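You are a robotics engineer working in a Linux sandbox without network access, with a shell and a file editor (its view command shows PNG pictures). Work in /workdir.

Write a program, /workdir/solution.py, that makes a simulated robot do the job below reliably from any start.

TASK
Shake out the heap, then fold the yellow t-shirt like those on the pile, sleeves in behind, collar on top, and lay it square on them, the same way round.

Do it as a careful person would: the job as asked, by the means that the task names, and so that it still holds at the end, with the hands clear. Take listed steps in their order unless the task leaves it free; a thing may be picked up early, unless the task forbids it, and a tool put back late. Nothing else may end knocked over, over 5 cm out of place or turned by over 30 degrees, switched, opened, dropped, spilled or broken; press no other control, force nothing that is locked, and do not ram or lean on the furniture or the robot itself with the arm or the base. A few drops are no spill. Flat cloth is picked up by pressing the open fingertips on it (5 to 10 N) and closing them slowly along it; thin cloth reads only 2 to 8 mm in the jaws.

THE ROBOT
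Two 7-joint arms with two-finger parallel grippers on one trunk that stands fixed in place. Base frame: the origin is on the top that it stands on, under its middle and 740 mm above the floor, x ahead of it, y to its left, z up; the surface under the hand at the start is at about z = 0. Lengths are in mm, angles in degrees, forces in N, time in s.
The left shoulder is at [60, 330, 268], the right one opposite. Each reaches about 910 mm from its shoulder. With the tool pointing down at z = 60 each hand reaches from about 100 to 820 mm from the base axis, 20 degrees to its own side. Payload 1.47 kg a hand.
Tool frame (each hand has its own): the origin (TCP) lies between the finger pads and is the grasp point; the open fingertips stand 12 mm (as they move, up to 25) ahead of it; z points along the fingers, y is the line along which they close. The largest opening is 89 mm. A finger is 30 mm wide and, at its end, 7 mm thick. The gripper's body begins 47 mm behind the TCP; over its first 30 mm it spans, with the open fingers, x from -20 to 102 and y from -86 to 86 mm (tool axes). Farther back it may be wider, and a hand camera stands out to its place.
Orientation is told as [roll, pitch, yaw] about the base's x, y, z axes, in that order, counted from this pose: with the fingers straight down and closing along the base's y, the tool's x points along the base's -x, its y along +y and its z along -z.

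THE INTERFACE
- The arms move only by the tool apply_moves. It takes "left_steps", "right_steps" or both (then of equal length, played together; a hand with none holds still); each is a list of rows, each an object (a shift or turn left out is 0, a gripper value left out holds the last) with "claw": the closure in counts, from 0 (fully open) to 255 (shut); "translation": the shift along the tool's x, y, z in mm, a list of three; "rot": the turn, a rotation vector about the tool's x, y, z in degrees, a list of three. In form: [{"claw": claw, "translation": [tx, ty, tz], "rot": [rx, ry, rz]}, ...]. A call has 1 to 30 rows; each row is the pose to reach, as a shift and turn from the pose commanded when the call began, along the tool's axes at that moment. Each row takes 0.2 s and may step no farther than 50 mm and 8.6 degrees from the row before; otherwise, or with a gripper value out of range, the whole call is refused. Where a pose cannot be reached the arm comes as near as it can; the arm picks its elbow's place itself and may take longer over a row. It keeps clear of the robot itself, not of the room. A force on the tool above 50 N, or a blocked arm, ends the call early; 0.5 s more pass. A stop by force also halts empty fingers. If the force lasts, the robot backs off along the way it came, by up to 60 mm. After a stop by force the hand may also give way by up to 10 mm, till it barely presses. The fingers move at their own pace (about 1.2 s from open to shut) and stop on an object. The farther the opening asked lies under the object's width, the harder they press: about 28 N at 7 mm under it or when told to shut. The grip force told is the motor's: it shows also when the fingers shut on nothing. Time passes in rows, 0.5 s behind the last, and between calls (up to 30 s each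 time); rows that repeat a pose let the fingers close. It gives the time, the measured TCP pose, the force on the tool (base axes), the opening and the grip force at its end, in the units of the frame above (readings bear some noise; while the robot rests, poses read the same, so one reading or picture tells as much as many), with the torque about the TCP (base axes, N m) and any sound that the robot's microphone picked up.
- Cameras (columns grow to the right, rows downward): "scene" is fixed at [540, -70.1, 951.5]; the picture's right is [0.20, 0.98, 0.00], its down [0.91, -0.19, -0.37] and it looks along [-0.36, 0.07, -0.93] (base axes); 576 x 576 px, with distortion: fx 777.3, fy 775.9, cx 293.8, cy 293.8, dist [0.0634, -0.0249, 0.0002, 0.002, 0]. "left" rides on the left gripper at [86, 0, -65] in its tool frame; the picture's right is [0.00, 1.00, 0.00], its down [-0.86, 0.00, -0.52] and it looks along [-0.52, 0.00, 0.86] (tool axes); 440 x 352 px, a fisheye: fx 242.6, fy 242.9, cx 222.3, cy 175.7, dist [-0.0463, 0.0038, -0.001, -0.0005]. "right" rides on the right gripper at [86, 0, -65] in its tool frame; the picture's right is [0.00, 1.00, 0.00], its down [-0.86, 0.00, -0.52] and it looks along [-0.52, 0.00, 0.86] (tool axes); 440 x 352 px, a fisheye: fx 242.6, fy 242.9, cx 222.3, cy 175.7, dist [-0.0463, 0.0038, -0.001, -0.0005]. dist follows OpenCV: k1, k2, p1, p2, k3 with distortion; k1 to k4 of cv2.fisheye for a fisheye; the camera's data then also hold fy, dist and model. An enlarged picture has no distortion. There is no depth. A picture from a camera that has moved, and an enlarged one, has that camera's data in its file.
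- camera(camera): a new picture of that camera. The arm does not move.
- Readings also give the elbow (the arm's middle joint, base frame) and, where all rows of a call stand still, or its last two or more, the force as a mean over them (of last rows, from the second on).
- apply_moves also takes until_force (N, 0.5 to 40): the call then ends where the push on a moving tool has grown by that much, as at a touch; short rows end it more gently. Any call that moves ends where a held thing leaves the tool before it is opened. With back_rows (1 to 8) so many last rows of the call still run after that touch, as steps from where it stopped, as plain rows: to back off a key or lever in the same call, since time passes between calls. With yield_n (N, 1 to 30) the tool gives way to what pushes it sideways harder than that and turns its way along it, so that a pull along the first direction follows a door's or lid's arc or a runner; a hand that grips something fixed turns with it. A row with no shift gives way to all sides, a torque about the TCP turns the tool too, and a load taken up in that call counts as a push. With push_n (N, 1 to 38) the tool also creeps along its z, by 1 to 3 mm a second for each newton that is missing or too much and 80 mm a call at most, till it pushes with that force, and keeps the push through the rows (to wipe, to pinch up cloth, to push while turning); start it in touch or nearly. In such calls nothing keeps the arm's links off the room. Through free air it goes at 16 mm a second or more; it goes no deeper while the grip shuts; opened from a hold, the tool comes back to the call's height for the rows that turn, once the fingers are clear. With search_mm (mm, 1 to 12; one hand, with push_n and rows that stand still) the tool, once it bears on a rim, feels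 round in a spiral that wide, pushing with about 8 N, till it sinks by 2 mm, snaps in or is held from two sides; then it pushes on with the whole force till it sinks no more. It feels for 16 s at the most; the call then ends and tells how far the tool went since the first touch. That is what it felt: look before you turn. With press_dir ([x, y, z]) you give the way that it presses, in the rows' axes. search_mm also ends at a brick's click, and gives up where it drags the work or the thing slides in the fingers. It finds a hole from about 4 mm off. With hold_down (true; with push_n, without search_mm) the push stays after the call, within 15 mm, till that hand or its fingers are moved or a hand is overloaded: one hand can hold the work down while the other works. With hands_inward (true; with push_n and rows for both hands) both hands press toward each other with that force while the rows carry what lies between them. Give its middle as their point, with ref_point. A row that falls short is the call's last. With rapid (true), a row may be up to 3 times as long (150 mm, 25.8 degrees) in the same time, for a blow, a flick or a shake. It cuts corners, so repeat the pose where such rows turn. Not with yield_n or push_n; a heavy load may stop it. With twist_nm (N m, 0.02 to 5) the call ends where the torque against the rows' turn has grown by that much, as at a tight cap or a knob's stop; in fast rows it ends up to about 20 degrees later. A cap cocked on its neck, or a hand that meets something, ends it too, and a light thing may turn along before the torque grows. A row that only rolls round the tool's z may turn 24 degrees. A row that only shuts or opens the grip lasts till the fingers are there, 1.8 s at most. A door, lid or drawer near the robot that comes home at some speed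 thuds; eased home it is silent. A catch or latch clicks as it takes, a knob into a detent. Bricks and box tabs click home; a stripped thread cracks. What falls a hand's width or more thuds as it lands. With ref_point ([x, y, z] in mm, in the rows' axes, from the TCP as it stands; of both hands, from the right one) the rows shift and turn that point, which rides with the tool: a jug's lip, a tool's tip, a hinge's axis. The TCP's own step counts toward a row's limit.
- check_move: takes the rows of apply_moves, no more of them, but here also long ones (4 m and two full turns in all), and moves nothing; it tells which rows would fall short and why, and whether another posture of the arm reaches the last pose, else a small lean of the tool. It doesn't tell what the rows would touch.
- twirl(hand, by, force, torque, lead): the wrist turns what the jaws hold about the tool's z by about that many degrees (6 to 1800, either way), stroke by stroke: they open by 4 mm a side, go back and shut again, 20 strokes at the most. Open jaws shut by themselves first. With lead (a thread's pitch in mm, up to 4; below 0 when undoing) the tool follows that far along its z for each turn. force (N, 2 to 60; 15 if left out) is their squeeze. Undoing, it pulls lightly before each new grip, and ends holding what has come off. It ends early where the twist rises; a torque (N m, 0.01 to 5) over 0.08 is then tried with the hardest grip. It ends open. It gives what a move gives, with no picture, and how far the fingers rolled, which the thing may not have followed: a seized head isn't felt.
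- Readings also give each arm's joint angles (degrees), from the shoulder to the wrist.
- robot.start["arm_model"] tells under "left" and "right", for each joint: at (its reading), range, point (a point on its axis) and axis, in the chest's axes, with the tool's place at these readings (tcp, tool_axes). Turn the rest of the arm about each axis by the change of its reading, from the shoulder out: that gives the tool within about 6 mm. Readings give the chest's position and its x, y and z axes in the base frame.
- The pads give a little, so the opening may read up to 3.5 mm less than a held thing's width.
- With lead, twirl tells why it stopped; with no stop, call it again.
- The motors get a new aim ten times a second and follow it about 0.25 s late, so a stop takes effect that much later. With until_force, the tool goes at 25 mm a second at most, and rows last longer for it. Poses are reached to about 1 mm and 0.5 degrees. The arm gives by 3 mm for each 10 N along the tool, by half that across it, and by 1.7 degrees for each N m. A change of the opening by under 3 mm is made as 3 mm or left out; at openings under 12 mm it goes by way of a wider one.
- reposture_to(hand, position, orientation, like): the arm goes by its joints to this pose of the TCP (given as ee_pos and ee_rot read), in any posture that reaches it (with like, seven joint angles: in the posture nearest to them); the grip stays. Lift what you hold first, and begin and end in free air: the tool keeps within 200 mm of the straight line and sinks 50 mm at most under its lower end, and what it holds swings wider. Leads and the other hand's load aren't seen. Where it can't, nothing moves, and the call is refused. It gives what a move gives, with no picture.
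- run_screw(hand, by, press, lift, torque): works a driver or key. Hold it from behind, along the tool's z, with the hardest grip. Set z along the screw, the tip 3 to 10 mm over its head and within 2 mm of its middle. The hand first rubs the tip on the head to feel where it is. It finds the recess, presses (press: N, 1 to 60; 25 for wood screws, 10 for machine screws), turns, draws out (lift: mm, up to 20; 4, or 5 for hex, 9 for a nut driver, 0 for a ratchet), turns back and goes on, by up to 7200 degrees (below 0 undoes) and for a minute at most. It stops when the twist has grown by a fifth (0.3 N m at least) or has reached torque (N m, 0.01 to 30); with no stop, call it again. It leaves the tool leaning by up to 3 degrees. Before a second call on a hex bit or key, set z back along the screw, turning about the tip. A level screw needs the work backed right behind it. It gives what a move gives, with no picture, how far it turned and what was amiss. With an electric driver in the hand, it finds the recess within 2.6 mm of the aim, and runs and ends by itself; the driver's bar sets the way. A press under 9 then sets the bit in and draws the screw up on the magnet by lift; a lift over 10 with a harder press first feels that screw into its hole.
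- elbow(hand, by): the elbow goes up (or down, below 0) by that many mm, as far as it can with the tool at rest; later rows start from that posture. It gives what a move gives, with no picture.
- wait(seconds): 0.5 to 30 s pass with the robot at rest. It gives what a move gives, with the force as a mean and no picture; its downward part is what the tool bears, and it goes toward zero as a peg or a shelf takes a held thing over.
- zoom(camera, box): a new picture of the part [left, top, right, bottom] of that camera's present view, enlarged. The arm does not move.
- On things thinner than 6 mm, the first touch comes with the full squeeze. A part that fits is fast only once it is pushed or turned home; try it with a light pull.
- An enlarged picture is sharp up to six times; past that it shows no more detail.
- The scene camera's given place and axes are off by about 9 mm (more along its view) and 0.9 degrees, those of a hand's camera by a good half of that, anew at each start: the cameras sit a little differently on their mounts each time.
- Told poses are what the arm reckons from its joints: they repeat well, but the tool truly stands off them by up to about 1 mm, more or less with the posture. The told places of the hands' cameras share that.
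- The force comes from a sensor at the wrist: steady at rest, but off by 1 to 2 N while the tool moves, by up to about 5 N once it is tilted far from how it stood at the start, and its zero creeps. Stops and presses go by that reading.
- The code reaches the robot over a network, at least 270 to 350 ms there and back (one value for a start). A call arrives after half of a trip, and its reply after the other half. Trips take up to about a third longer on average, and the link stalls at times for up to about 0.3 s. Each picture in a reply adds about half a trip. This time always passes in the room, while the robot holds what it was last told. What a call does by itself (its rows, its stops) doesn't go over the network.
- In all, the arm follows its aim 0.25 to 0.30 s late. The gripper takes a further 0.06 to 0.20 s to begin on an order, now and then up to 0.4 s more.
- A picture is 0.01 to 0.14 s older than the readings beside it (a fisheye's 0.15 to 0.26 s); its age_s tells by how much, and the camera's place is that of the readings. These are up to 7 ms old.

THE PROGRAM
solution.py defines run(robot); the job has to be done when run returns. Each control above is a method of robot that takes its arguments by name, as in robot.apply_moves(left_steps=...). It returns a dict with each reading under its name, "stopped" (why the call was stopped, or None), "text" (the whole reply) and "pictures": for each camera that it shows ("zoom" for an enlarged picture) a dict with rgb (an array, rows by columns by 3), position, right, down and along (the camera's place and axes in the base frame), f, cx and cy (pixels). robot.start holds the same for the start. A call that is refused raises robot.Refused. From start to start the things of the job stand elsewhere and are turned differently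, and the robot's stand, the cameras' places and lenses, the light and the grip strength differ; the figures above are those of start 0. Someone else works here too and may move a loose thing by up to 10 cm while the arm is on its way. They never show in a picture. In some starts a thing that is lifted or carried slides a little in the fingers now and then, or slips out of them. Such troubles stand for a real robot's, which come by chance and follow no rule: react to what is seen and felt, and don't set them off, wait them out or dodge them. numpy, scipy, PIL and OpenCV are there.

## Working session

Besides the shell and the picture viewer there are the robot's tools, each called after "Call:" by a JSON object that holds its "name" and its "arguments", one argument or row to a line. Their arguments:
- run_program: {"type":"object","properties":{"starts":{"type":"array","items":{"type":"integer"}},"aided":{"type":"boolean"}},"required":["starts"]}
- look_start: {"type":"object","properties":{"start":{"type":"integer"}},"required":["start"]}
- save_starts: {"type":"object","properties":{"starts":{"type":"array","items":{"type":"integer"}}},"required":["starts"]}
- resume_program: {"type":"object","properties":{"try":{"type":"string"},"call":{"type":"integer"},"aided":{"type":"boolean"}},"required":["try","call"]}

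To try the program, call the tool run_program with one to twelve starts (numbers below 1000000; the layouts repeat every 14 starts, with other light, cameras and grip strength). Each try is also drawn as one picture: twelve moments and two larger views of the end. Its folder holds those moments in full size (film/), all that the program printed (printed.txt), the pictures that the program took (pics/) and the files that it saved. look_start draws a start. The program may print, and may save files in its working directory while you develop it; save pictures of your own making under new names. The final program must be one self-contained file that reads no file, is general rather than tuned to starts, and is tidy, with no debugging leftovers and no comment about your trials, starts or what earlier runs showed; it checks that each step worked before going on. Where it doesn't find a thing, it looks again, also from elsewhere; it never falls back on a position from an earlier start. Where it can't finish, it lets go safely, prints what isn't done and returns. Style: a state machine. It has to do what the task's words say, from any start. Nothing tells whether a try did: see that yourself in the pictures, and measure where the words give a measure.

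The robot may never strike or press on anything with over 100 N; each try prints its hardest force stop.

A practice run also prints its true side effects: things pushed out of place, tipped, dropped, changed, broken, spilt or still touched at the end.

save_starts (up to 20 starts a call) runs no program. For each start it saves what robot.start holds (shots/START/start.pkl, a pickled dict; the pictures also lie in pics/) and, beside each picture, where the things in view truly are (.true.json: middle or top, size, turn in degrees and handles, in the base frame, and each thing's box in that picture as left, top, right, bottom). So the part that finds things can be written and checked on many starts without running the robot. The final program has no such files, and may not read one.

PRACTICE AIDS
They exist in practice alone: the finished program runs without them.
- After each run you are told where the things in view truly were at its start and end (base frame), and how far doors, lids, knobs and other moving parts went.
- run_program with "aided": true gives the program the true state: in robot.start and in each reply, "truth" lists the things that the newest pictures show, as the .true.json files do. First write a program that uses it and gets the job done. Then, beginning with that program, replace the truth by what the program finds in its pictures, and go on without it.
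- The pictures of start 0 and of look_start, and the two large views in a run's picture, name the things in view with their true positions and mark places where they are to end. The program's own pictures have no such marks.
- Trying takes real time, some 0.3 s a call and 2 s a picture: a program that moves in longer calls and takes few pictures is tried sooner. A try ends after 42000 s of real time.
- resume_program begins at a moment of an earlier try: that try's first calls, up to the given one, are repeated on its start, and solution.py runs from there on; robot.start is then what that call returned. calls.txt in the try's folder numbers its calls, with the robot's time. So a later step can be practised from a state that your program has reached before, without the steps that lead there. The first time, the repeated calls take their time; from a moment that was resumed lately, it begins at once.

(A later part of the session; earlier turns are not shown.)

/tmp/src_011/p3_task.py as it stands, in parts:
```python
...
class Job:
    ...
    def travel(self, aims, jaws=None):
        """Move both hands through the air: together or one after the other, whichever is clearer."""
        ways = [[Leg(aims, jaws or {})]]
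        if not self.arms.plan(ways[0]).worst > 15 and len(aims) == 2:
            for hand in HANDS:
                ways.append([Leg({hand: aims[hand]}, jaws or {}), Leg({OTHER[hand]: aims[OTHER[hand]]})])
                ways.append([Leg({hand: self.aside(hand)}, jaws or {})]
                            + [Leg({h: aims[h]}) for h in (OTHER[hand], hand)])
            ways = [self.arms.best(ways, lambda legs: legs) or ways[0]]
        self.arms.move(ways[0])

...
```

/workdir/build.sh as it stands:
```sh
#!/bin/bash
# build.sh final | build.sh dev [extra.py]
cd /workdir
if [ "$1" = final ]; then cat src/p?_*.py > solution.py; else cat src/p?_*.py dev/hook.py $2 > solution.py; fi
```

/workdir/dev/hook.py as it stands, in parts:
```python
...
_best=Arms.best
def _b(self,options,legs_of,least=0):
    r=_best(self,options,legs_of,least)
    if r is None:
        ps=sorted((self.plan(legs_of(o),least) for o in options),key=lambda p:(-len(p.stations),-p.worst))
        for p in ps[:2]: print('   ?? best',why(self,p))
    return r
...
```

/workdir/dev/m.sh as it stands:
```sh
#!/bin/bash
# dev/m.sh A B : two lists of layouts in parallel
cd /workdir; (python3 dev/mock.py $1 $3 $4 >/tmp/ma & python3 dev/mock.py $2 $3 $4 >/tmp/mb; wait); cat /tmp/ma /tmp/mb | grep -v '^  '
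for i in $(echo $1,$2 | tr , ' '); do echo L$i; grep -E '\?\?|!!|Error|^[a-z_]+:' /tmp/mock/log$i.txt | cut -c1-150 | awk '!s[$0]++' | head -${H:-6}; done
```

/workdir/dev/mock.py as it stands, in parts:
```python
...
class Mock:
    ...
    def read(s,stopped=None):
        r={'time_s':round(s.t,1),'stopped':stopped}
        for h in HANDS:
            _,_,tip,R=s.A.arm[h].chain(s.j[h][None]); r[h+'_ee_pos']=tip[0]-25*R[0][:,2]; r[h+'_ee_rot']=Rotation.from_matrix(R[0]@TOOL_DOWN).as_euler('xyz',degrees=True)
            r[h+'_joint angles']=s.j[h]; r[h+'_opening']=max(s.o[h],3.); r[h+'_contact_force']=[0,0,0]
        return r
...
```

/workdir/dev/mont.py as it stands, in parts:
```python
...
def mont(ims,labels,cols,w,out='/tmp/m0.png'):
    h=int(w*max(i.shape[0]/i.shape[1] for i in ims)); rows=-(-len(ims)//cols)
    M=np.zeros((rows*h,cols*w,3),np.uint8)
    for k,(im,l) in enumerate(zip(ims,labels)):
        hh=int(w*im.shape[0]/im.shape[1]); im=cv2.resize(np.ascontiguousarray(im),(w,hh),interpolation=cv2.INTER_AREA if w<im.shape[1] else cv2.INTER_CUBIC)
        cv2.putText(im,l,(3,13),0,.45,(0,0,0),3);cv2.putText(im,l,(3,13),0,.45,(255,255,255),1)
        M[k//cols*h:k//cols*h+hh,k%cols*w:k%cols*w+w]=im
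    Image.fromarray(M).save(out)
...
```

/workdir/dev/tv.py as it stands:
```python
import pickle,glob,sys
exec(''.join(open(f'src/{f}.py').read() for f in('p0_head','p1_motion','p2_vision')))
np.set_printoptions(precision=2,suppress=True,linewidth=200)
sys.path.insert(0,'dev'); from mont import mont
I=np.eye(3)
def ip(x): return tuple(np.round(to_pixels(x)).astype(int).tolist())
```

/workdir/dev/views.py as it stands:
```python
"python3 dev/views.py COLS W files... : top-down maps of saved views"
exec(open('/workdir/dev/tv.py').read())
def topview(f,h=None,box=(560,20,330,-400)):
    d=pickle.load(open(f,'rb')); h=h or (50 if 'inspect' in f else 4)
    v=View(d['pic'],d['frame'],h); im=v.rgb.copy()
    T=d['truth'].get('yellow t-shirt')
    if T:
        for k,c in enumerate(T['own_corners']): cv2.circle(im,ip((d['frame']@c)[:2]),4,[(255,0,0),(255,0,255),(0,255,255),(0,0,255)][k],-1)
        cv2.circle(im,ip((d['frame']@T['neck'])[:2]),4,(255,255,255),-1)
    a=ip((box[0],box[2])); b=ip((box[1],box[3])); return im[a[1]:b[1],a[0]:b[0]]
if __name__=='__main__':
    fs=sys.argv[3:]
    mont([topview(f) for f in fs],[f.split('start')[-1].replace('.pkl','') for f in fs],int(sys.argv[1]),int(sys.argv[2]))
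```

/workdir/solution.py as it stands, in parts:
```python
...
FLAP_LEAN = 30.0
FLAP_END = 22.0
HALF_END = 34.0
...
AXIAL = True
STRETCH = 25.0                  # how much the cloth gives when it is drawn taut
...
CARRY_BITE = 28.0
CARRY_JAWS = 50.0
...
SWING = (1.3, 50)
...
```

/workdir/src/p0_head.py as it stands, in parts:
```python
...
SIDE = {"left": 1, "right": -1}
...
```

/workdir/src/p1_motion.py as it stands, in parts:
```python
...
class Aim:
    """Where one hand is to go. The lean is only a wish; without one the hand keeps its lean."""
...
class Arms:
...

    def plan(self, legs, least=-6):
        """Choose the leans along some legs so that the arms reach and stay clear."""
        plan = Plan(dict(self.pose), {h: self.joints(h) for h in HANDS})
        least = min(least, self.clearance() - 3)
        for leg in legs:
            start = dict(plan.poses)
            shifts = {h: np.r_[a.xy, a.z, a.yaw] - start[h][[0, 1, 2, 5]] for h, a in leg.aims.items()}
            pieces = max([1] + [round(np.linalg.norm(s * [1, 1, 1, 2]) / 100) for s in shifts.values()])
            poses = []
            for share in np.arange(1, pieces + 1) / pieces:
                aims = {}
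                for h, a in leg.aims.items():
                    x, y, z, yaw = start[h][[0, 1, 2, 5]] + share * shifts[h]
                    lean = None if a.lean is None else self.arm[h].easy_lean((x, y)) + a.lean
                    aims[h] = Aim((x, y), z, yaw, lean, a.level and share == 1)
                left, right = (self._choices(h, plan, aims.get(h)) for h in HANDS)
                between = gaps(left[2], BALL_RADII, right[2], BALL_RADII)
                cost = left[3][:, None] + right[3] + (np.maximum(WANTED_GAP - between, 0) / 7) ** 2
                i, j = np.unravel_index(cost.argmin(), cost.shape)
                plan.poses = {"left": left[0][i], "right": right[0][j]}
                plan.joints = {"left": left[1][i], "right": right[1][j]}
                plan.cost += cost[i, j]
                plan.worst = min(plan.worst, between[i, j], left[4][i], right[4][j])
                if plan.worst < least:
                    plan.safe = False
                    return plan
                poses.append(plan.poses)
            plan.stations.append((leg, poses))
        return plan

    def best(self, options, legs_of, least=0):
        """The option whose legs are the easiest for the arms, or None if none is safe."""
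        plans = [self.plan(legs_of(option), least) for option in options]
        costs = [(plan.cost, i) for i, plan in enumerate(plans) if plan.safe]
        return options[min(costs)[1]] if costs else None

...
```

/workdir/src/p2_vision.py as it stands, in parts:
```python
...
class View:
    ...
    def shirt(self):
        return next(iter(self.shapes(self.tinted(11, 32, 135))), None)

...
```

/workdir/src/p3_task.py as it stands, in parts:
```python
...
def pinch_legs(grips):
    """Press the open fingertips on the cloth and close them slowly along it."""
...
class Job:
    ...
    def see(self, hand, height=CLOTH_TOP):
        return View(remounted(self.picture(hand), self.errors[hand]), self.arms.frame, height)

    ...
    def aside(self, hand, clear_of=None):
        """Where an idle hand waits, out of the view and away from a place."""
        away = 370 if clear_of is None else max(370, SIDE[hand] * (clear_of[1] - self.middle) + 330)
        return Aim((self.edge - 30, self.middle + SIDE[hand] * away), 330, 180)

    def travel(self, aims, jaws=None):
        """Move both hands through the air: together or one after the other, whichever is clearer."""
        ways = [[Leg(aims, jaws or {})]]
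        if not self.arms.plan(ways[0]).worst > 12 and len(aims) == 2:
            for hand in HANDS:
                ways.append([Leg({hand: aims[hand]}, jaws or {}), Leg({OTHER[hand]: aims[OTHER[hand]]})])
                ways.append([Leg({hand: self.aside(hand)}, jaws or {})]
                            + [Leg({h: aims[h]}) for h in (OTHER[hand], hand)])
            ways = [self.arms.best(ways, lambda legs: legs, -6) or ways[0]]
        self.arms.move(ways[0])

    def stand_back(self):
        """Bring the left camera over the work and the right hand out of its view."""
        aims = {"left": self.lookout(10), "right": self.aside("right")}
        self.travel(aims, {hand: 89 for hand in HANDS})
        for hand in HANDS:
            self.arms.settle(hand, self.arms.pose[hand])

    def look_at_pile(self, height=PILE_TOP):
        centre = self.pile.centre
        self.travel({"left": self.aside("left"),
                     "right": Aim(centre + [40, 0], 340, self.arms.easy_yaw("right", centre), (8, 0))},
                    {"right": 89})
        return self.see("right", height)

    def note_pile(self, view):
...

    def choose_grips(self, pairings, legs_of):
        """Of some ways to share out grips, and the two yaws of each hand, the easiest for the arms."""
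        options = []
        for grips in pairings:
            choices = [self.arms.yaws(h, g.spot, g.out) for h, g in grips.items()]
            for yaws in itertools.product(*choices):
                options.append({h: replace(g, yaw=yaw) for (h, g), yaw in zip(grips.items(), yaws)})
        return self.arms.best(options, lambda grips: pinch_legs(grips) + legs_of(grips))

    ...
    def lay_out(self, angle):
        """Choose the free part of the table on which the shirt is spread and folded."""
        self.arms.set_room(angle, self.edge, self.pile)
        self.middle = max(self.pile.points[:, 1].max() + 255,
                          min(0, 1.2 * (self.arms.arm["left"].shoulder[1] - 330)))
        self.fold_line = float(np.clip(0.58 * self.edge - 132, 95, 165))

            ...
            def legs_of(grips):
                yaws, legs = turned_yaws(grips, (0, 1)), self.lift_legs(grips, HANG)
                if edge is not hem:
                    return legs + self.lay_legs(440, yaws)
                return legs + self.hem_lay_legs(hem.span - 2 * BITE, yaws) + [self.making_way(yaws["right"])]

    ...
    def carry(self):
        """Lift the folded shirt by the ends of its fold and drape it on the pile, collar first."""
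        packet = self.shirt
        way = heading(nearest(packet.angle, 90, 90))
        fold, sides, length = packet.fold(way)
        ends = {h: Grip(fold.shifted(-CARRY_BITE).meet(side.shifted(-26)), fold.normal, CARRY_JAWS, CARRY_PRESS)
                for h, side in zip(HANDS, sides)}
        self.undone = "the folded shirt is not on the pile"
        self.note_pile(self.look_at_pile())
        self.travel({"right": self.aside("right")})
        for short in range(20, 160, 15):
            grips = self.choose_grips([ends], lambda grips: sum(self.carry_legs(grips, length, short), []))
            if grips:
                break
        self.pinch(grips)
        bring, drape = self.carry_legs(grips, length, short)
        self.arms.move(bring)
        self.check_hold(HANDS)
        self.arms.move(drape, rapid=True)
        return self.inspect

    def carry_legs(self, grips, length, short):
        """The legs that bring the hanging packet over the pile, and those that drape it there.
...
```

```bash
cd /workdir && python3 - <<'E'
p='src/p3_task.py'; s=open(p).read()
def rep(a,b):
    global s
    assert s.count(a)==1,a
    s=s.replace(a,b)
rep("        return Aim((self.edge - 30, self.middle + SIDE[hand] * away), 330, 180)","        x = max(self.edge - 30, self.arms.arm[hand].shoulder[0] + 220)\n        return Aim((x, self.middle + SIDE[hand] * away), 330, 180)")
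rep("float(np.clip(0.58 * self.edge - 132, 95, 165))","float(np.interp(self.edge, [400, 450, 500], [98, 137, 163]))")
rep('''        packet = self.shirt
        way =''','''        self.undone = "the folded shirt is not on the pile"
        self.note_pile(self.look_at_pile())
        self.stand_back()
        packet = self.see("left").shirt() or self.shirt
        way =''')
rep('''        self.undone = "the folded shirt is not on the pile"
        self.note_pile(self.look_at_pile())
        self.travel({"right": self.aside("right")})
''','')
rep('''    def choose_grips(self, pairings, legs_of):''','''    def choose_grips(self, pairings, legs_of, least=-5):''')
rep("pinch_legs(grips) + legs_of(grips))","pinch_legs(grips) + legs_of(grips), least)")
rep("sum(self.carry_legs(grips, length, short), []))","sum(self.carry_legs(grips, length, short), []), 4)")
rep("lambda legs: legs, -6)","lambda legs: legs)")
open(p,'w').write(s)
p='src/p1_motion.py'; s=open(p).read()
rep("def plan(self, legs, least=-6):","def plan(self, legs, least=-9):")
rep("def best(self, options, legs_of, least=0):","def best(self, options, legs_of, least=-5):")
open(p,'w').write(s)
E
sed -i 's/def _b(self,options,legs_of,least=0)/def _b(self,options,legs_of,least=-5)/' dev/hook.py
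./build.sh dev; H=3 N=17 dev/m.sh 1,7,4,10 0,8,11; grep -h -B1 -A12 '== carry' /tmp/mock/log11.txt | cut -c1-170;  grep -h -A9 'short' /tmp/mock/log11.txt | cut -c1-170
```

```text
1 cpu 40 sim 203 survey spread shake_out take_edge shake_out take_slee lay_and_f fold_far_ fold_in_h carry short 20 inspect | The shirt lies folded on the pile.
7 cpu 57 sim 213 survey spread shake_out take_edge shake_out take_slee lay_and_f fold_far_ fold_in_h carry short 65 inspect | The shirt lies folded on the pile.
4 cpu 33 sim 203 survey spread shake_out take_edge shake_out take_slee lay_and_f fold_far_ fold_in_h carry short 20 inspect | The shirt lies folded on the pile.
10 cpu 21 sim 203 survey spread shake_out take_edge shake_out take_slee lay_and_f fold_far_ fold_in_h carry short 20 inspect | The shirt lies folded on the pile.
0 cpu 38 sim 221 survey spread shake_out take_edge shake_out take_slee lay_and_f fold_far_ fold_in_h carry short 20 inspect | The shirt lies folded on the pile.
8 cpu 44 sim 220 survey spread shake_out take_edge shake_out take_slee lay_and_f fold_far_ fold_in_h carry short 35 inspect | The shirt lies folded on the pile.
11 cpu 44 sim 204 survey spread shake_out take_edge shake_out take_slee lay_and_f fold_far_ fold_in_h carry short 35 inspect | The shirt lies folded on the pile.
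L1
L7
   ?? best between -25 (12,2) leg 18 L[75, -507, 118, -31, -36, 98] R[96, -655, 118, 8, 24, 98]
   ?? best between -7 (17,3) leg 17 L[63, -509, 258, -8, -37, 98] R[84, -657, 258, -24, 0, 278]
   ?? best between -14 (12,2) leg 18 L[90, -505, 118, -30, -36, 98] R[111, -653, 118, 8, 24, 98]
L4
L10
L0
L8
   ?? best between -6 (21,1) leg 0 L[165, -309, 110, -9, -39, 258] R[424, -637, 330, 0, 0, 180]
   ?? best between -6 (20,1) leg 0 L[165, -309, 110, -9, -39, 78] R[424, -637, 330, 0, 0, 180]
   ?? best between -15 (12,2) leg 18 L[112, -508, 118, -29, -37, 89] R[109, -657, 118, 16, 16, 89]
L11
   ?? best between -2 (12,2) leg 18 L[123, -507, 118, -29, -36, 94] R[133, -655, 118, 0, 24, 94]
   ?? best between 1 (16,3) leg 17 L[111, -508, 258, -29, -45, 94] R[121, -656, 258, -16, 0, 274]
   shape 4 47583 [240.  128.8] [238.5 201. ] fill 0.99 print 0 [0.27, 0.27, 0.27, 0.28]
== carry
   #59 t=170.0 [31] apply l [423, 370, 355] F[0, 0, 0] o88.8 r [252, -575, 366] F[0, 0, 0] o88.8  
      plan worst 30 now 64 elbow err 0 0 lean [  0.   0. 180.] [  8.   0. 122.]
   #60 pic v09_carry None
   #61 t=173.3 [32] apply l [237, 10, 467] F[0, 0, 0] o88.8 r [424, -370, 355] F[0, 0, 0] o88.8  
      plan worst 30 now 98 elbow err 1 0 lean [ 15.   0. 180.] [  0.   0. 180.]
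   #62 pic v10_carry None
   ?? best between -2 (12,2) leg 18 L[123, -507, 118, -29, -36, 94] R[133, -655, 118, 0, 24, 94]
   ?? best between 1 (16,3) leg 17 L[111, -508, 258, -29, -45, 94] R[121, -656, 258, -16, 0, 274]
   #63 t=178.5 [42] apply l [178, 18, 202] F[0, 0, 0] o50.14588235294117 r [333, -66, 180] F[0, 0, 0] o50.14588235294117  
   #64 t=183.1 [42] apply l [159, 38, 27] F[0, 0, 0] o3.0 r [328, 38, 27] F[0, 0, 0] o3.0  
      plan worst 19 now 21 elbow err 6 6 lean [ 16.  -0. 180.] [-32.   0. 360.]
   #65 t=188.4 [43] apply l [223, -148, 313] F[0, 0, 0] o3.0 r [321, -266, 312] F[0, 0, 0] o3.0  
   short 35
   #67 t=198.7 [43] apply l [334, -473, 176] F[0, 0, 0] o40.39529411764706 r [351, -640, 176] F[0, 0, 0] o40.39529411764706  
      plan worst 13 now 41 elbow err 4 6 lean [  8. -48.  94.] [ -8.   0. 274.]
== inspect
   #68 t=203.7 [44] apply l [423, 370, 355] F[0, 0, 0] o40.39529411764706 r [252, -575, 366] F[0, 0, 0] o88.8  
      plan worst 30 now 60 elbow err 0 0 lean [  0.   0. 180.] [  8.   0. 122.]
   #69 pic v11_inspect None
The shirt lies folded on the pile.
```

```bash
cd /workdir && cat > dev/x14.py <<'E'
TIME_LIMIT=270; SNAP=('carry',)
VARIANTS={
 112:dict(), #0
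 113:dict(STRETCH=35.), #1
 114:dict(AXIAL=False), #2
 115:dict(FLAP_END=12.,HALF_END=20.,FLAP_LEAN=42.), #3
 116:dict(STRETCH=35.,SWING=(1.3,90)), #4
 118:dict(), #6
 119:dict(), #7
 120:dict(HALF_END=55.), #8
 122:dict(SWING=(1.,20),HALF_END=55.,FLAP_END=32.), #10
 123:dict(STRETCH=15.), #11
 124:dict(CARRY_BITE=40.,CARRY_JAWS=64.), #12
 125:dict(AXIAL=False,CARRY_BITE=20.), #13
}
E
./build.sh dev dev/x14.py && python3 -c "exec(open('solution.py').read())"
```

```text
(no output)
```

Call:
{"name": "run_program", "arguments": {
  "starts": [112,113,114,115,116,118,119,120,122,123,124,125],
  "aided": true
}}

```text
start 112: the program ran to its end; ended at 283 s after 92 calls; force stops 0; side effects: none; picture: runs/014_start112/film.png
truly, at the start (base frame, mm): yellow t-shirt middle [383.0, -8.0, 30.0], its own corners (two of the hem, then the upper outer ends) [[449.0, 39.0, 2.0], [368.0, 19.0, 4.0], [325.0, 56.0, 1.0], [487.0, -22.0, 1.0]], the middle of its top edge [301.0, -69.0, 9.0], 18% lying open; folded red t-shirt middle [475.0, -272.0, 31.0], turned 140.0 degrees; black thumb nut middle [671.0, -287.0, 7.0], turned 45.0 degrees; folded grey t-shirt middle [479.0, -277.0, 10.0], turned 138.0 degrees; black thumb nut middle [713.0, -244.0, 7.0], turned 45.0 degrees; jaw cover middle [769.0, -405.0, 21.0], turned 135.0 degrees; spare sealer middle [705.0, -469.0, 56.0], turned 135.0 degrees; burnt element middle [800.0, -374.0, 19.0], turned 135.0 degrees; strip rest middle [800.0, -374.0, 8.0], turned 135.0 degrees; new element middle [831.0, -343.0, 19.0], turned 135.0 degrees; scrap tray middle [613.0, -533.0, 13.0], turned 135.0 degrees; spare sealer arm middle [847.0, -611.0, 245.0], turned to 115.0 degrees (shut 0.0, open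 115.0)
truly, at the end (base frame, mm): yellow t-shirt middle [222.0, 32.0, 18.0], its own corners (two of the hem, then the upper outer ends) [[265.0, 7.0, 8.0], [405.0, -126.0, 2.0], [382.0, 5.0, 1.0], [102.0, 194.0, 14.0]], the middle of its top edge [133.0, 132.0, 2.0], 35% lying open; black thumb nut middle [713.0, -244.0, 7.0], turned 45.0 degrees; black thumb nut middle [671.0, -287.0, 7.0], turned 45.0 degrees; folded red t-shirt middle [475.0, -272.0, 31.0], turned 140.0 degrees; folded grey t-shirt middle [479.0, -277.0, 10.0], turned 138.0 degrees; new element middle [831.0, -343.0, 19.0], turned 135.0 degrees
truly, parts that move: spare sealer arm turns from 0 (shut) to 115 (open) degrees: 115 at the start, 115 to 115 on the way, 115 at the end

start 113: the program ran to its end; ended at 285 s after 93 calls; force stops 0; side effects: none; picture: runs/014_start113/film.png
truly, at the start (base frame, mm): yellow t-shirt middle [369.0, -226.0, 30.0], its own corners (two of the hem, then the upper outer ends) [[445.0, -251.0, 2.0], [382.0, -198.0, 4.0], [386.0, -141.0, 1.0], [418.0, -319.0, 1.0]], the middle of its top edge [271.0, -195.0, 9.0], 18% lying open; folded red t-shirt middle [256.0, -484.0, 31.0], turned 87.0 degrees; black thumb nut middle [372.0, -627.0, 7.0], turned 0.0 degrees; folded grey t-shirt middle [259.0, -485.0, 10.0], turned 84.0 degrees; black thumb nut middle [432.0, -627.0, 7.0], turned 0.0 degrees; jaw cover middle [358.0, -780.0, 21.0], turned 90.0 degrees; burnt element middle [402.0, -780.0, 19.0], turned 90.0 degrees; new element middle [446.0, -780.0, 19.0], turned 90.0 degrees; spare sealer middle [267.0, -780.0, 56.0], turned 90.0 degrees; strip rest middle [402.0, -780.0, 8.0], turned 90.0 degrees; scrap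 tray middle [157.0, -760.0, 13.0], turned 90.0 degrees
truly, at the end (base frame, mm): yellow t-shirt middle [237.0, -11.0, 11.0], its own corners (two of the hem, then the upper outer ends) [[215.0, 87.0, 10.0], [188.0, 207.0, 2.0], [451.0, 85.0, 1.0], [205.0, -242.0, 8.0]], the middle of its top edge [311.0, -137.0, 2.0], 53% lying open; folded red t-shirt middle [256.0, -484.0, 31.0], turned 87.0 degrees; folded grey t-shirt middle [259.0, -485.0, 10.0], turned 84.0 degrees; black thumb nut middle [432.0, -627.0, 7.0], turned 0.0 degrees; black thumb nut middle [372.0, -627.0, 7.0], turned 0.0 degrees
truly, parts that move: spare sealer arm turns from 0 (shut) to 115 (open) degrees: 115 at the start, 115 to 115 on the way, 115 at the end

start 114: the program ran to its end; ended at 273 s after 90 calls; force stops 0; side effects: none; picture: runs/014_start114/film.png
truly, at the start (base frame, mm): yellow t-shirt middle [387.0, -166.0, 30.0], its own corners (two of the hem, then the upper outer ends) [[466.0, -177.0, 2.0], [395.0, -136.0, 4.0], [389.0, -79.0, 1.0], [452.0, -248.0, 1.0]], the middle of its top edge [285.0, -152.0, 9.0], 18% lying open; folded red t-shirt middle [281.0, -434.0, 31.0], turned 89.0 degrees; folded grey t-shirt middle [284.0, -436.0, 10.0], turned 86.0 degrees; black thumb nut middle [372.0, -577.0, 7.0], turned 0.0 degrees; black thumb nut middle [432.0, -577.0, 7.0], turned 0.0 degrees
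truly, at the end (base frame, mm): yellow t-shirt middle [305.0, 28.0, 5.0], its own corners (two of the hem, then the upper outer ends) [[403.0, -199.0, 2.0], [217.0, -172.0, 29.0], [252.0, 182.0, 15.0], [519.0, 106.0, -54.0]], the middle of its top edge [316.0, 244.0, 2.0], 73% lying open; folded red t-shirt middle [281.0, -434.0, 31.0], turned 89.0 degrees; folded grey t-shirt middle [284.0, -436.0, 10.0], turned 86.0 degrees; black thumb nut middle [432.0, -577.0, 7.0], turned 0.0 degrees; black thumb nut middle [372.0, -577.0, 7.0], turned 0.0 degrees
truly, parts that move: spare sealer arm turns from 0 (shut) to 115 (open) degrees: 115 at the start, 115 to 115 on the way, 115 at the end

start 115: the program ran to its end; ended at 276 s after 90 calls; force stops 0; side effects: none; picture: runs/014_start115/film.png
truly, at the start (base frame, mm): yellow t-shirt middle [359.0, -59.0, 30.0], its own corners (two of the hem, then the upper outer ends) [[440.0, -55.0, 2.0], [361.0, -28.0, 4.0], [345.0, 27.0, 1.0], [439.0, -127.0, 1.0]], the middle of its top edge [257.0, -65.0, 9.0], 18% lying open; folded red t-shirt middle [281.0, -333.0, 31.0], turned 89.0 degrees; folded grey t-shirt middle [284.0, -336.0, 10.0], turned 87.0 degrees; black thumb nut middle [372.0, -477.0, 7.0], turned 0.0 degrees; black thumb nut middle [432.0, -477.0, 7.0], turned 0.0 degrees
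truly, at the end (base frame, mm): yellow t-shirt middle [288.0, 41.0, 7.0], its own corners (two of the hem, then the upper outer ends) [[421.0, -47.0, 2.0], [214.0, -102.0, 29.0], [269.0, 151.0, 16.0], [501.0, 185.0, 2.0]], the middle of its top edge [221.0, 239.0, 2.0], 61% lying open; black thumb nut middle [432.0, -477.0, 7.0], turned 0.0 degrees; folded red t-shirt middle [280.0, -335.0, 31.0], turned 90.0 degrees; black thumb nut middle [372.0, -477.0, 7.0], turned 0.0 degrees; folded grey t-shirt middle [284.0, -336.0, 10.0], turned 87.0 degrees; new element middle [446.0, -630.0, 19.0], turned 90.0 degrees; burnt element middle [402.0, -630.0, 19.0], turned 90.0 degrees
truly, parts that move: spare sealer arm turns from 0 (shut) to 115 (open) degrees: 115 at the start, 115 to 115 on the way, 115 at the end

start 116: the program ran to its end; ended at 282 s after 85 calls; force stops 0; side effects: none; picture: runs/014_start116/film.png
truly, at the start (base frame, mm): yellow t-shirt middle [360.0, -55.0, 30.0], its own corners (two of the hem, then the upper outer ends) [[441.0, -52.0, 2.0], [363.0, -24.0, 4.0], [348.0, 31.0, 1.0], [439.0, -125.0, 1.0]], the middle of its top edge [258.0, -59.0, 9.0], 18% lying open; folded red t-shirt middle [285.0, -330.0, 31.0], turned 96.0 degrees; folded grey t-shirt middle [284.0, -338.0, 10.0], turned 94.0 degrees; black thumb nut middle [372.0, -477.0, 7.0], turned 0.0 degrees; black thumb nut middle [432.0, -477.0, 7.0], turned 0.0 degrees
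truly, at the end (base frame, mm): yellow t-shirt middle [228.0, -49.0, 17.0], its own corners (two of the hem, then the upper outer ends) [[205.0, 120.0, 2.0], [300.0, 90.0, 5.0], [398.0, -94.0, 12.0], [269.0, -36.0, 12.0]], the middle of its top edge [325.0, -62.0, 7.0], 29% lying open; black thumb nut middle [432.0, -477.0, 7.0], turned 0.0 degrees; folded red t-shirt middle [284.0, -337.0, 31.0], turned 96.0 degrees; black thumb nut middle [372.0, -477.0, 7.0], turned 0.0 degrees; folded grey t-shirt middle [284.0, -343.0, 10.0], turned 94.0 degrees; new element middle [446.0, -630.0, 19.0], turned 90.0 degrees; burnt element middle [402.0, -630.0, 19.0], turned 90.0 degrees
truly, parts that move: spare sealer arm turns from 0 (shut) to 115 (open) degrees: 115 at the start, 115 to 115 on the way, 115 at the end

start 118: the program ran to its end; ended at 288 s after 87 calls; force stops 0; side effects: none; picture: runs/014_start118/film.png
truly, at the start (base frame, mm): yellow t-shirt middle [313.0, -166.0, 30.0], its own corners (two of the hem, then the upper outer ends) [[394.0, -167.0, 2.0], [317.0, -135.0, 4.0], [304.0, -80.0, 1.0], [389.0, -239.0, 1.0]], the middle of its top edge [211.0, -166.0, 9.0], 18% lying open; black thumb nut middle [432.0, -577.0, 7.0], turned 0.0 degrees; black thumb nut middle [372.0, -577.0, 7.0], turned 0.0 degrees; folded red t-shirt middle [264.0, -434.0, 31.0], turned 86.0 degrees; folded grey t-shirt middle [266.0, -433.0, 10.0], turned 83.0 degrees; new element middle [446.0, -730.0, 19.0], turned 90.0 degrees; burnt element middle [402.0, -730.0, 19.0], turned 90.0 degrees; jaw cover middle [358.0, -730.0, 21.0], turned 90.0 degrees; strip rest middle [402.0, -730.0, 8.0], turned 90.0 degrees; spare sealer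 middle [267.0, -730.0, 56.0], turned 90.0 degrees
truly, at the end (base frame, mm): yellow t-shirt middle [277.0, 18.0, 6.0], its own corners (two of the hem, then the upper outer ends) [[201.0, -136.0, 7.0], [414.0, -171.0, 25.0], [512.0, 144.0, 0.0], [249.0, 148.0, 8.0]], the middle of its top edge [237.0, 234.0, 2.0], 69% lying open; folded red t-shirt middle [264.0, -434.0, 31.0], turned 86.0 degrees; black thumb nut middle [432.0, -577.0, 7.0], turned 0.0 degrees; folded grey t-shirt middle [266.0, -433.0, 10.0], turned 83.0 degrees; black thumb nut middle [372.0, -577.0, 7.0], turned 0.0 degrees

start 119: the program ran to its end; ended at 273 s after 87 calls; force stops 1, the hardest at 51 N; side effects: none; picture: runs/014_start119/film.png
truly, at the start (base frame, mm): yellow t-shirt middle [311.0, -318.0, 30.0], its own corners (two of the hem, then the upper outer ends) [[392.0, -326.0, 2.0], [318.0, -288.0, 4.0], [309.0, -232.0, 1.0], [381.0, -397.0, 1.0]], the middle of its top edge [210.0, -311.0, 9.0], 18% lying open; folded red t-shirt middle [172.0, -569.0, 31.0], turned 98.0 degrees; black thumb nut middle [382.0, -727.0, 7.0], turned 0.0 degrees; folded grey t-shirt middle [172.0, -578.0, 10.0], turned 95.0 degrees; black thumb nut middle [322.0, -727.0, 7.0], turned 0.0 degrees
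truly, at the end (base frame, mm): yellow t-shirt middle [206.0, -31.0, 19.0], its own corners (two of the hem, then the upper outer ends) [[215.0, 199.0, 2.0], [244.0, -73.0, 8.0], [132.0, -174.0, 13.0], [309.0, 107.0, 5.0]], the middle of its top edge [218.0, -161.0, 1.0], 28% lying open

start 120: the program ran to its end; ended at 272 s after 84 calls; force stops 0; side effects: none; picture: runs/014_start120/film.png
truly, at the start (base frame, mm): yellow t-shirt middle [269.0, -308.0, 30.0], its own corners (two of the hem, then the upper outer ends) [[341.0, -344.0, 2.0], [286.0, -282.0, 4.0], [298.0, -227.0, 1.0], [305.0, -407.0, 1.0]], the middle of its top edge [177.0, -263.0, 9.0], 18% lying open; folded red t-shirt middle [198.0, -584.0, 31.0], turned 89.0 degrees; black thumb nut middle [382.0, -727.0, 7.0], turned 0.0 degrees; folded grey t-shirt middle [201.0, -586.0, 10.0], turned 86.0 degrees; black thumb nut middle [322.0, -727.0, 7.0], turned 0.0 degrees
truly, at the end (base frame, mm): yellow t-shirt middle [196.0, 51.0, 11.0], its own corners (two of the hem, then the upper outer ends) [[251.0, -204.0, 11.0], [337.0, -136.0, 10.0], [312.0, 246.0, 5.0], [201.0, 114.0, 5.0]], the middle of its top edge [149.0, 252.0, 28.0], 47% lying open

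start 122: the program ran to its end; ended at 205 s after 63 calls; force stops 1, the hardest at 63 N; side effects: none; picture: runs/014_start122/film.png
truly, at the start (base frame, mm): yellow t-shirt middle [344.0, -24.0, 30.0], its own corners (two of the hem, then the upper outer ends) [[425.0, -24.0, 2.0], [348.0, 7.0, 4.0], [335.0, 62.0, 1.0], [420.0, -97.0, 1.0]], the middle of its top edge [242.0, -25.0, 9.0], 18% lying open; black thumb nut middle [432.0, -477.0, 7.0], turned 0.0 degrees; folded red t-shirt middle [296.0, -334.0, 31.0], turned 89.0 degrees; black thumb nut middle [372.0, -477.0, 7.0], turned 0.0 degrees; folded grey t-shirt middle [298.0, -336.0, 10.0], turned 86.0 degrees; new element middle [446.0, -630.0, 19.0], turned 90.0 degrees; burnt element middle [402.0, -630.0, 19.0], turned 90.0 degrees; jaw cover middle [358.0, -630.0, 21.0], turned 90.0 degrees; strip rest middle [402.0, -630.0, 8.0], turned 90.0 degrees; spare sealer middle [267.0, -630.0, 56.0], turned 90.0 degrees
truly, at the end (base frame, mm): yellow t-shirt middle [253.0, 21.0, 7.0], its own corners (two of the hem, then the upper outer ends) [[230.0, -201.0, 5.0], [396.0, -216.0, 10.0], [454.0, 174.0, 6.0], [253.0, 110.0, 5.0]], the middle of its top edge [176.0, 238.0, 9.0], 62% lying open; folded red t-shirt middle [296.0, -334.0, 31.0], turned 89.0 degrees; folded grey t-shirt middle [298.0, -336.0, 10.0], turned 86.0 degrees; black thumb nut middle [372.0, -477.0, 7.0], turned 0.0 degrees; black thumb nut middle [432.0, -477.0, 7.0], turned 0.0 degrees

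start 123: the program ran to its end; ended at 281 s after 91 calls; force stops 0; side effects: none; picture: runs/014_start123/film.png
truly, at the start (base frame, mm): yellow t-shirt middle [303.0, -295.0, 30.0], its own corners (two of the hem, then the upper outer ends) [[384.0, -302.0, 2.0], [310.0, -265.0, 4.0], [300.0, -209.0, 1.0], [374.0, -373.0, 1.0]], the middle of its top edge [202.0, -289.0, 9.0], 18% lying open; folded red t-shirt middle [216.0, -575.0, 31.0], turned 94.0 degrees; folded grey t-shirt middle [216.0, -581.0, 10.0], turned 92.0 degrees
truly, at the end (base frame, mm): yellow t-shirt middle [214.0, 30.0, 8.0], its own corners (two of the hem, then the upper outer ends) [[337.0, -91.0, 2.0], [202.0, -149.0, 31.0], [173.0, 152.0, 5.0], [409.0, 168.0, 5.0]], the middle of its top edge [131.0, 238.0, 2.0], 56% lying open; folded red t-shirt middle [216.0, -575.0, 31.0], turned 94.0 degrees

start 124: the program ran to its end; ended at 223 s after 70 calls; force stops 0; side effects: none; picture: runs/014_start124/film.png
truly, at the start (base frame, mm): yellow t-shirt middle [386.0, -54.0, 30.0], its own corners (two of the hem, then the upper outer ends) [[464.0, -74.0, 2.0], [397.0, -25.0, 4.0], [397.0, 32.0, 1.0], [441.0, -142.0, 1.0]], the middle of its top edge [286.0, -29.0, 9.0], 18% lying open; folded red t-shirt middle [320.0, -339.0, 31.0], turned 82.0 degrees; folded grey t-shirt middle [323.0, -335.0, 10.0], turned 80.0 degrees
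truly, at the end (base frame, mm): yellow t-shirt middle [335.0, -340.0, 58.0], its own corners (two of the hem, then the upper outer ends) [[222.0, -408.0, 43.0], [253.0, -250.0, 45.0], [284.0, -305.0, 62.0], [259.0, -427.0, 60.0]], the middle of its top edge [216.0, -303.0, 43.0], 27% lying open; folded red t-shirt middle [320.0, -339.0, 31.0], turned 82.0 degrees; folded grey t-shirt middle [323.0, -335.0, 10.0], turned 80.0 degrees; black thumb nut middle [372.0, -477.0, 7.0], turned 0.0 degrees; black thumb nut middle [432.0, -477.0, 7.0], turned 0.0 degrees
truly, parts that move: spare sealer arm turns from 0 (shut) to 115 (open) degrees: 115 at the start, 115 to 115 on the way, 115 at the end

start 125: the program ran to its end; ended at 305 s after 90 calls; force stops 0; side effects: none; picture: runs/014_start125/film.png
truly, at the start (base frame, mm): yellow t-shirt middle [329.0, -149.0, 30.0], its own corners (two of the hem, then the upper outer ends) [[399.0, -189.0, 2.0], [348.0, -125.0, 4.0], [363.0, -70.0, 1.0], [360.0, -250.0, 1.0]], the middle of its top edge [240.0, -100.0, 9.0], 18% lying open; folded red t-shirt middle [278.0, -428.0, 31.0], turned 97.0 degrees; folded grey t-shirt middle [278.0, -436.0, 10.0], turned 95.0 degrees; black thumb nut middle [372.0, -577.0, 7.0], turned 0.0 degrees; black thumb nut middle [432.0, -577.0, 7.0], turned 0.0 degrees; jaw cover middle [358.0, -730.0, 21.0], turned 90.0 degrees; burnt element middle [402.0, -730.0, 19.0], turned 90.0 degrees; new element middle [446.0, -730.0, 19.0], turned 90.0 degrees; strip rest middle [402.0, -730.0, 8.0], turned 90.0 degrees; spare sealer middle [267.0, -730.0, 56.0], turned 90.0 degrees
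truly, at the end (base frame, mm): yellow t-shirt middle [243.0, 5.0, 8.0], its own corners (two of the hem, then the upper outer ends) [[439.0, 179.0, 8.0], [171.0, 218.0, 12.0], [182.0, -36.0, 1.0], [410.0, -180.0, 7.0]], the middle of its top edge [231.0, -173.0, 12.0], 61% lying open; folded red t-shirt middle [278.0, -428.0, 31.0], turned 97.0 degrees; folded grey t-shirt middle [278.0, -436.0, 10.0], turned 95.0 degrees; black thumb nut middle [432.0, -577.0, 7.0], turned 0.0 degrees; black thumb nut middle [372.0, -577.0, 7.0], turned 0.0 degrees
truly, parts that move: spare sealer arm turns from 0 (shut) to 115 (open) degrees: 115 at the start, 115 to 115 on the way, 115 at the end
```

```bash
cd /workdir; cat > dev/sum.py <<'E'
import glob,re,sys
for d in sorted(glob.glob('/workdir/runs/%s_*'%sys.argv[1])):
    L=open(d+'/log.txt').read().split('\n'); seq=[]
    for l in L:
        if l.startswith('==') and 'assess' not in l: seq.append(l[3:10])
        m=re.search(r'pic v(\d+)_',l)
        if m and m.group(1)!='01': seq.append(m.group(1))
        if l.startswith('   span'): seq.append('s'+l[8:])
        if l.startswith('   short'): seq.append('short'+l[9:])
        m=re.match(r'[a-z_]+: (.*)',l)
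        if m: seq.append('<'+m.group(1)[:48]+'>')
        if 'Error' in l: seq.append(l)
    print(d.split('start')[-1],' '.join(seq[1:]))
E
python3 dev/sum.py 014; grep -H cross runs/014_*/log.txt | cut -c15-
```

```text
112 02 spread 03 shake_o s338 04 take_ed shake_o s388 05 take_ed shake_o s329 take_sl 06 <the collar is not seen> let_go 07 take_ed shake_o s363 08 take_ed shake_o s334 take_sl 09 <the collar is not seen> let_go 10 take_ed spread 11 shake_o s455 12
113 02 spread 03 shake_o s416 04 take_ed shake_o s310 take_sl 05 <no sleeve is seen> let_go 06 take_ed shake_o s299 take_sl 07 <the collar is not seen> let_go 08 take_ed shake_o s297 take_sl 09 lay_and s302 <the left hand holds no cloth> let_go 10 spread 11 shake_o s465 12
114 02 spread 03 shake_o s350 04 take_ed shake_o s313 take_sl 05 <the collar is not seen> let_go 06 take_ed shake_o s402 07 take_ed shake_o s324 take_sl 08 lay_and s399 09 turn_ov <the left hand holds no cloth> let_go 10 turn_ov <the left hand holds no cloth> let_go 11 turn_ov <the left hand holds no cloth> let_go 12 spread <[179.2, -152.3, 182.9]> <[0.9, 8.6, 138.3]> <[-0.1, 0.1, -0.3]> <[0.0, -0.02, 0.0]> <49.9> <0.1> <[77.9, 265.1, 558.0]> <an arm fell short> let_go 13
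115 02 spread 03 shake_o s324 04 take_ed shake_o s318 take_sl 05 06 07 <the sleeve cannot be pinched> let_go 08 take_ed shake_o s299 take_sl 09 <no sleeve is seen> let_go 10 take_ed shake_o s313 11 take_ed shake_o s305 take_sl 12 lay_and s321 13
116 02 spread 03 shake_o s346 04 take_ed shake_o s291 take_sl 05 lay_and s353 06 turn_ov lay_and s335 07 turn_ov lay_and s380 08 fold_fa 09 fold_in <[158.5, 260.5, 63.9]> <[-27.4, -17.5, -170.0]> <[0.0, -0.1, 0.0]> <[0.02, 0.04, 0.02]> <40.3> <0.0> <[14.1, 378.1, 558.0]> <stopped in row 28 (left hand): the arm was block> let_go 10 take_ed shake_o s165 11
118 02 spread 03 shake_o s327 04 take_ed shake_o s322 take_sl 05 <the collar is not seen> let_go 06 take_ed spread 07 shake_o s427 08 take_ed shake_o s308 take_sl 09 lay_and s365 10 turn_ov lay_and s331 11
119 02 spread 03 shake_o s309 take_sl <a move is out of reach or too tight> let_go 04 take_ed shake_o s359 05 take_ed shake_o s310 take_sl 06 lay_and s326 07 take_ed <stopped in row 14 (right hand): the force on the> let_go 08 spread 09 shake_o s362 10
120 02 spread 03 shake_o s430 04 take_ed shake_o s229 05 take_ed shake_o s523 06 take_ed shake_o s484 07 take_ed shake_o s326 take_sl 08 <the collar is not seen> let_go 09 take_ed shake_o s475 10
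122 02 spread 03 shake_o s343 04 take_ed shake_o s304 take_sl 05 lay_and s364 06 fold_fa 07 take_ed shake_o s428 08 take_ed <stopped in row 13 (right hand): the force on the> let_go <an arm fell short>
123 02 spread 03 shake_o s353 04 take_ed shake_o s421 05 take_ed shake_o s331 take_sl 06 <the collar is not seen> let_go 07 take_ed shake_o s315 take_sl 08 <the collar is not seen> let_go 09 take_ed shake_o s321 take_sl 10 lay_and s355 11
124 02 spread 03 shake_o s339 04 take_ed shake_o s319 take_sl 05 lay_and s394 06 fold_fa 07 fold_in 08 carry 09 10 short20 inspect 11
125 02 spread 03 shake_o s345 04 take_ed shake_o s325 take_sl 05 lay_and s359 06 take_ed shake_o s332 07 take_ed shake_o s379 take_sl 08 <the collar is not seen> let_go 09 take_ed shake_o s219 10 take_ed shake_o s365 11
114/log.txt:   cross w 282 len 466 skew 6.5 rough 6/1/2 near 161 ang -4.6 collar 124
114/log.txt:   cross w 278 len 466 skew 8.2 rough 6/2/3 near 165 ang -5.4 collar 124
114/log.txt:   cross w 276 len 467 skew 9.1 rough 5/3/3 near 166 ang -5.7 collar 124
115/log.txt:   cross w 270 len 397 skew 8.6 rough 3/34/8 near 166 ang 6.8 collar 137
116/log.txt:   cross w 243 len 441 skew 4.1 rough 5/2/1 near 147 ang 10.4 collar inf
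116/log.txt:   cross w 285 len 479 skew 4.0 rough 7/1/2 near 149 ang 3.2 collar inf
116/log.txt:   cross w 288 len 479 skew 4.7 rough 5/1/3 near 149 ang 3.6 collar 77
116/log.txt:   cross w 192 len 485 skew 4.7 rough 4/1/4 near 150 ang 4.8 collar 74
116/log.txt:   cross w 206 len 245 skew 3.3 rough 2/5/1 near 131 ang 4.5 collar 88
118/log.txt:   cross w 270 len 433 skew 10.3 rough 6/11/11 near 149 ang 2.9 collar inf
118/log.txt:   cross w 277 len 448 skew 2.7 rough 6/1/4 near 144 ang 0.4 collar 95
119/log.txt:   cross w 224 len 432 skew 7.2 rough 2/1/4 near 116 ang 3.2 collar inf
122/log.txt:   cross w 254 len 449 skew 2.0 rough 5/1/3 near 146 ang 10.1 collar 78
122/log.txt:   cross w 175 len 447 skew 10.3 rough 6/10/2 near 147 ang 9.9 collar inf
123/log.txt:   cross w 230 len 439 skew 14.8 rough 5/8/12 near 102 ang 1.1 collar inf
124/log.txt:   cross w 274 len 468 skew 1.3 rough 3/1/4 near 153 ang 0.6 collar 79
124/log.txt:   cross w 198 len 470 skew 5.4 rough 5/4/6 near 154 ang 1.1 collar 78
125/log.txt:   cross w 251 len 434 skew 25.6 rough 4/33/2 near 162 ang 2.4 collar 127
```

```bash
cd /workdir && sed -n '/== carry/,$p' runs/014_start124/log.txt | cut -c1-200; python3 - <<'E'
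exec(open('/workdir/dev/views.py').read().split("if __name__")[0])
R='runs/014_start124/'
ims=[topview(R+f'v{n}.pkl') for n in('05_take_sleeve','06_assess','07_assess','08_assess')]+[topview(R+'v09_carry.pkl',40,(520,120,-70,-610)),topview(R+'v11_inspect.pkl',60,(520,120,-70,-610))]
ims+=[cv2.imread(f)[...,::-1] for f in sorted(glob.glob(R+'snap*'))[-3:]]
mont([cv2.resize(i,(600,int(600*i.shape[0]/i.shape[1])))[:444] for i in ims],['']*9,3,600)
E
```

```text
== carry
   #58 t=188.3 [1738] apply l [468, 397, 356] F[0, 0, 0] o88.7 r [364, -338, 367] F[0, 0, 0] o88.7  
      plan worst 26 now 26 elbow err 1 1 lean [  0.   0. 180.] [  8.   0. 178.]
   #59 pic v09_carry ([[309, 272, 28], [186, 294, 2], [208, 203, 5], [335, 215, 9]], [228.0, 280.0, 2.0], 0.25, 48.0)
   #60 t=192.5 [1741] apply l [286, 37, 468] F[0, 0, 0] o88.7 r [478, -343, 357] F[-1, 0, 0] o88.7  
      plan worst 30 now 99 elbow err 1 1 lean [ 15.   0. 180.] [  0.   0. 180.]
   #61 pic v10_carry ([[309, 272, 28], [186, 294, 2], [208, 203, 5], [335, 215, 9]], [228.0, 280.0, 2.0], 0.25, 48.0)
   #62 t=200.0 [1820] apply l [165, 101, 32] F[0, -2, 12] o8.8 r [324, 97, 32] F[-1, -3, 15] o8.3  
      plan worst 13 now 25 elbow err 10 4 lean [  4.  -0. 177.] [ -4.   0. 177.]
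   #64 t=205.4 [1961] apply l [287, 13, 302] F[0, -1, 0] o8.0 r [373, -121, 300] F[0, 0, 0] o7.7  
   #66 t=210.9 [2075] apply l [311, -252, 301] F[0, -1, 0] o7.7 r [299, -412, 302] F[0, 1, 0] o7.1  
      plan worst 23 now 24 elbow err 1 2 lean [  2. -12.  83.] [-8.  0. 83.]
   short 20
   #68 t=217.7 [2200] apply l [447, -264, 176] F[0, -1, 0] o40.8 r [436, -428, 178] F[0, 0, 0] o40.5  
      plan worst 15 now 31 elbow err 3 1 lean [  2. -17.  83.] [-8.  0. 83.]
== inspect
   #69 t=222.7 [2204] apply l [468, 397, 356] F[0, -1, 0] o40.8 r [363, -338, 368] F[0, 0, 0] o88.7  
      plan worst 25 now 25 elbow err 0 0 lean [  0.   0. 180.] [  8.   0. 178.]
   #70 pic v11_inspect ([[222, -408, 43], [253, -250, 45], [284, -305, 62], [259, -427, 60]], [216.0, -303.0, 43.0], 0.27, 88.0)
The shirt lies folded on the pile.
```

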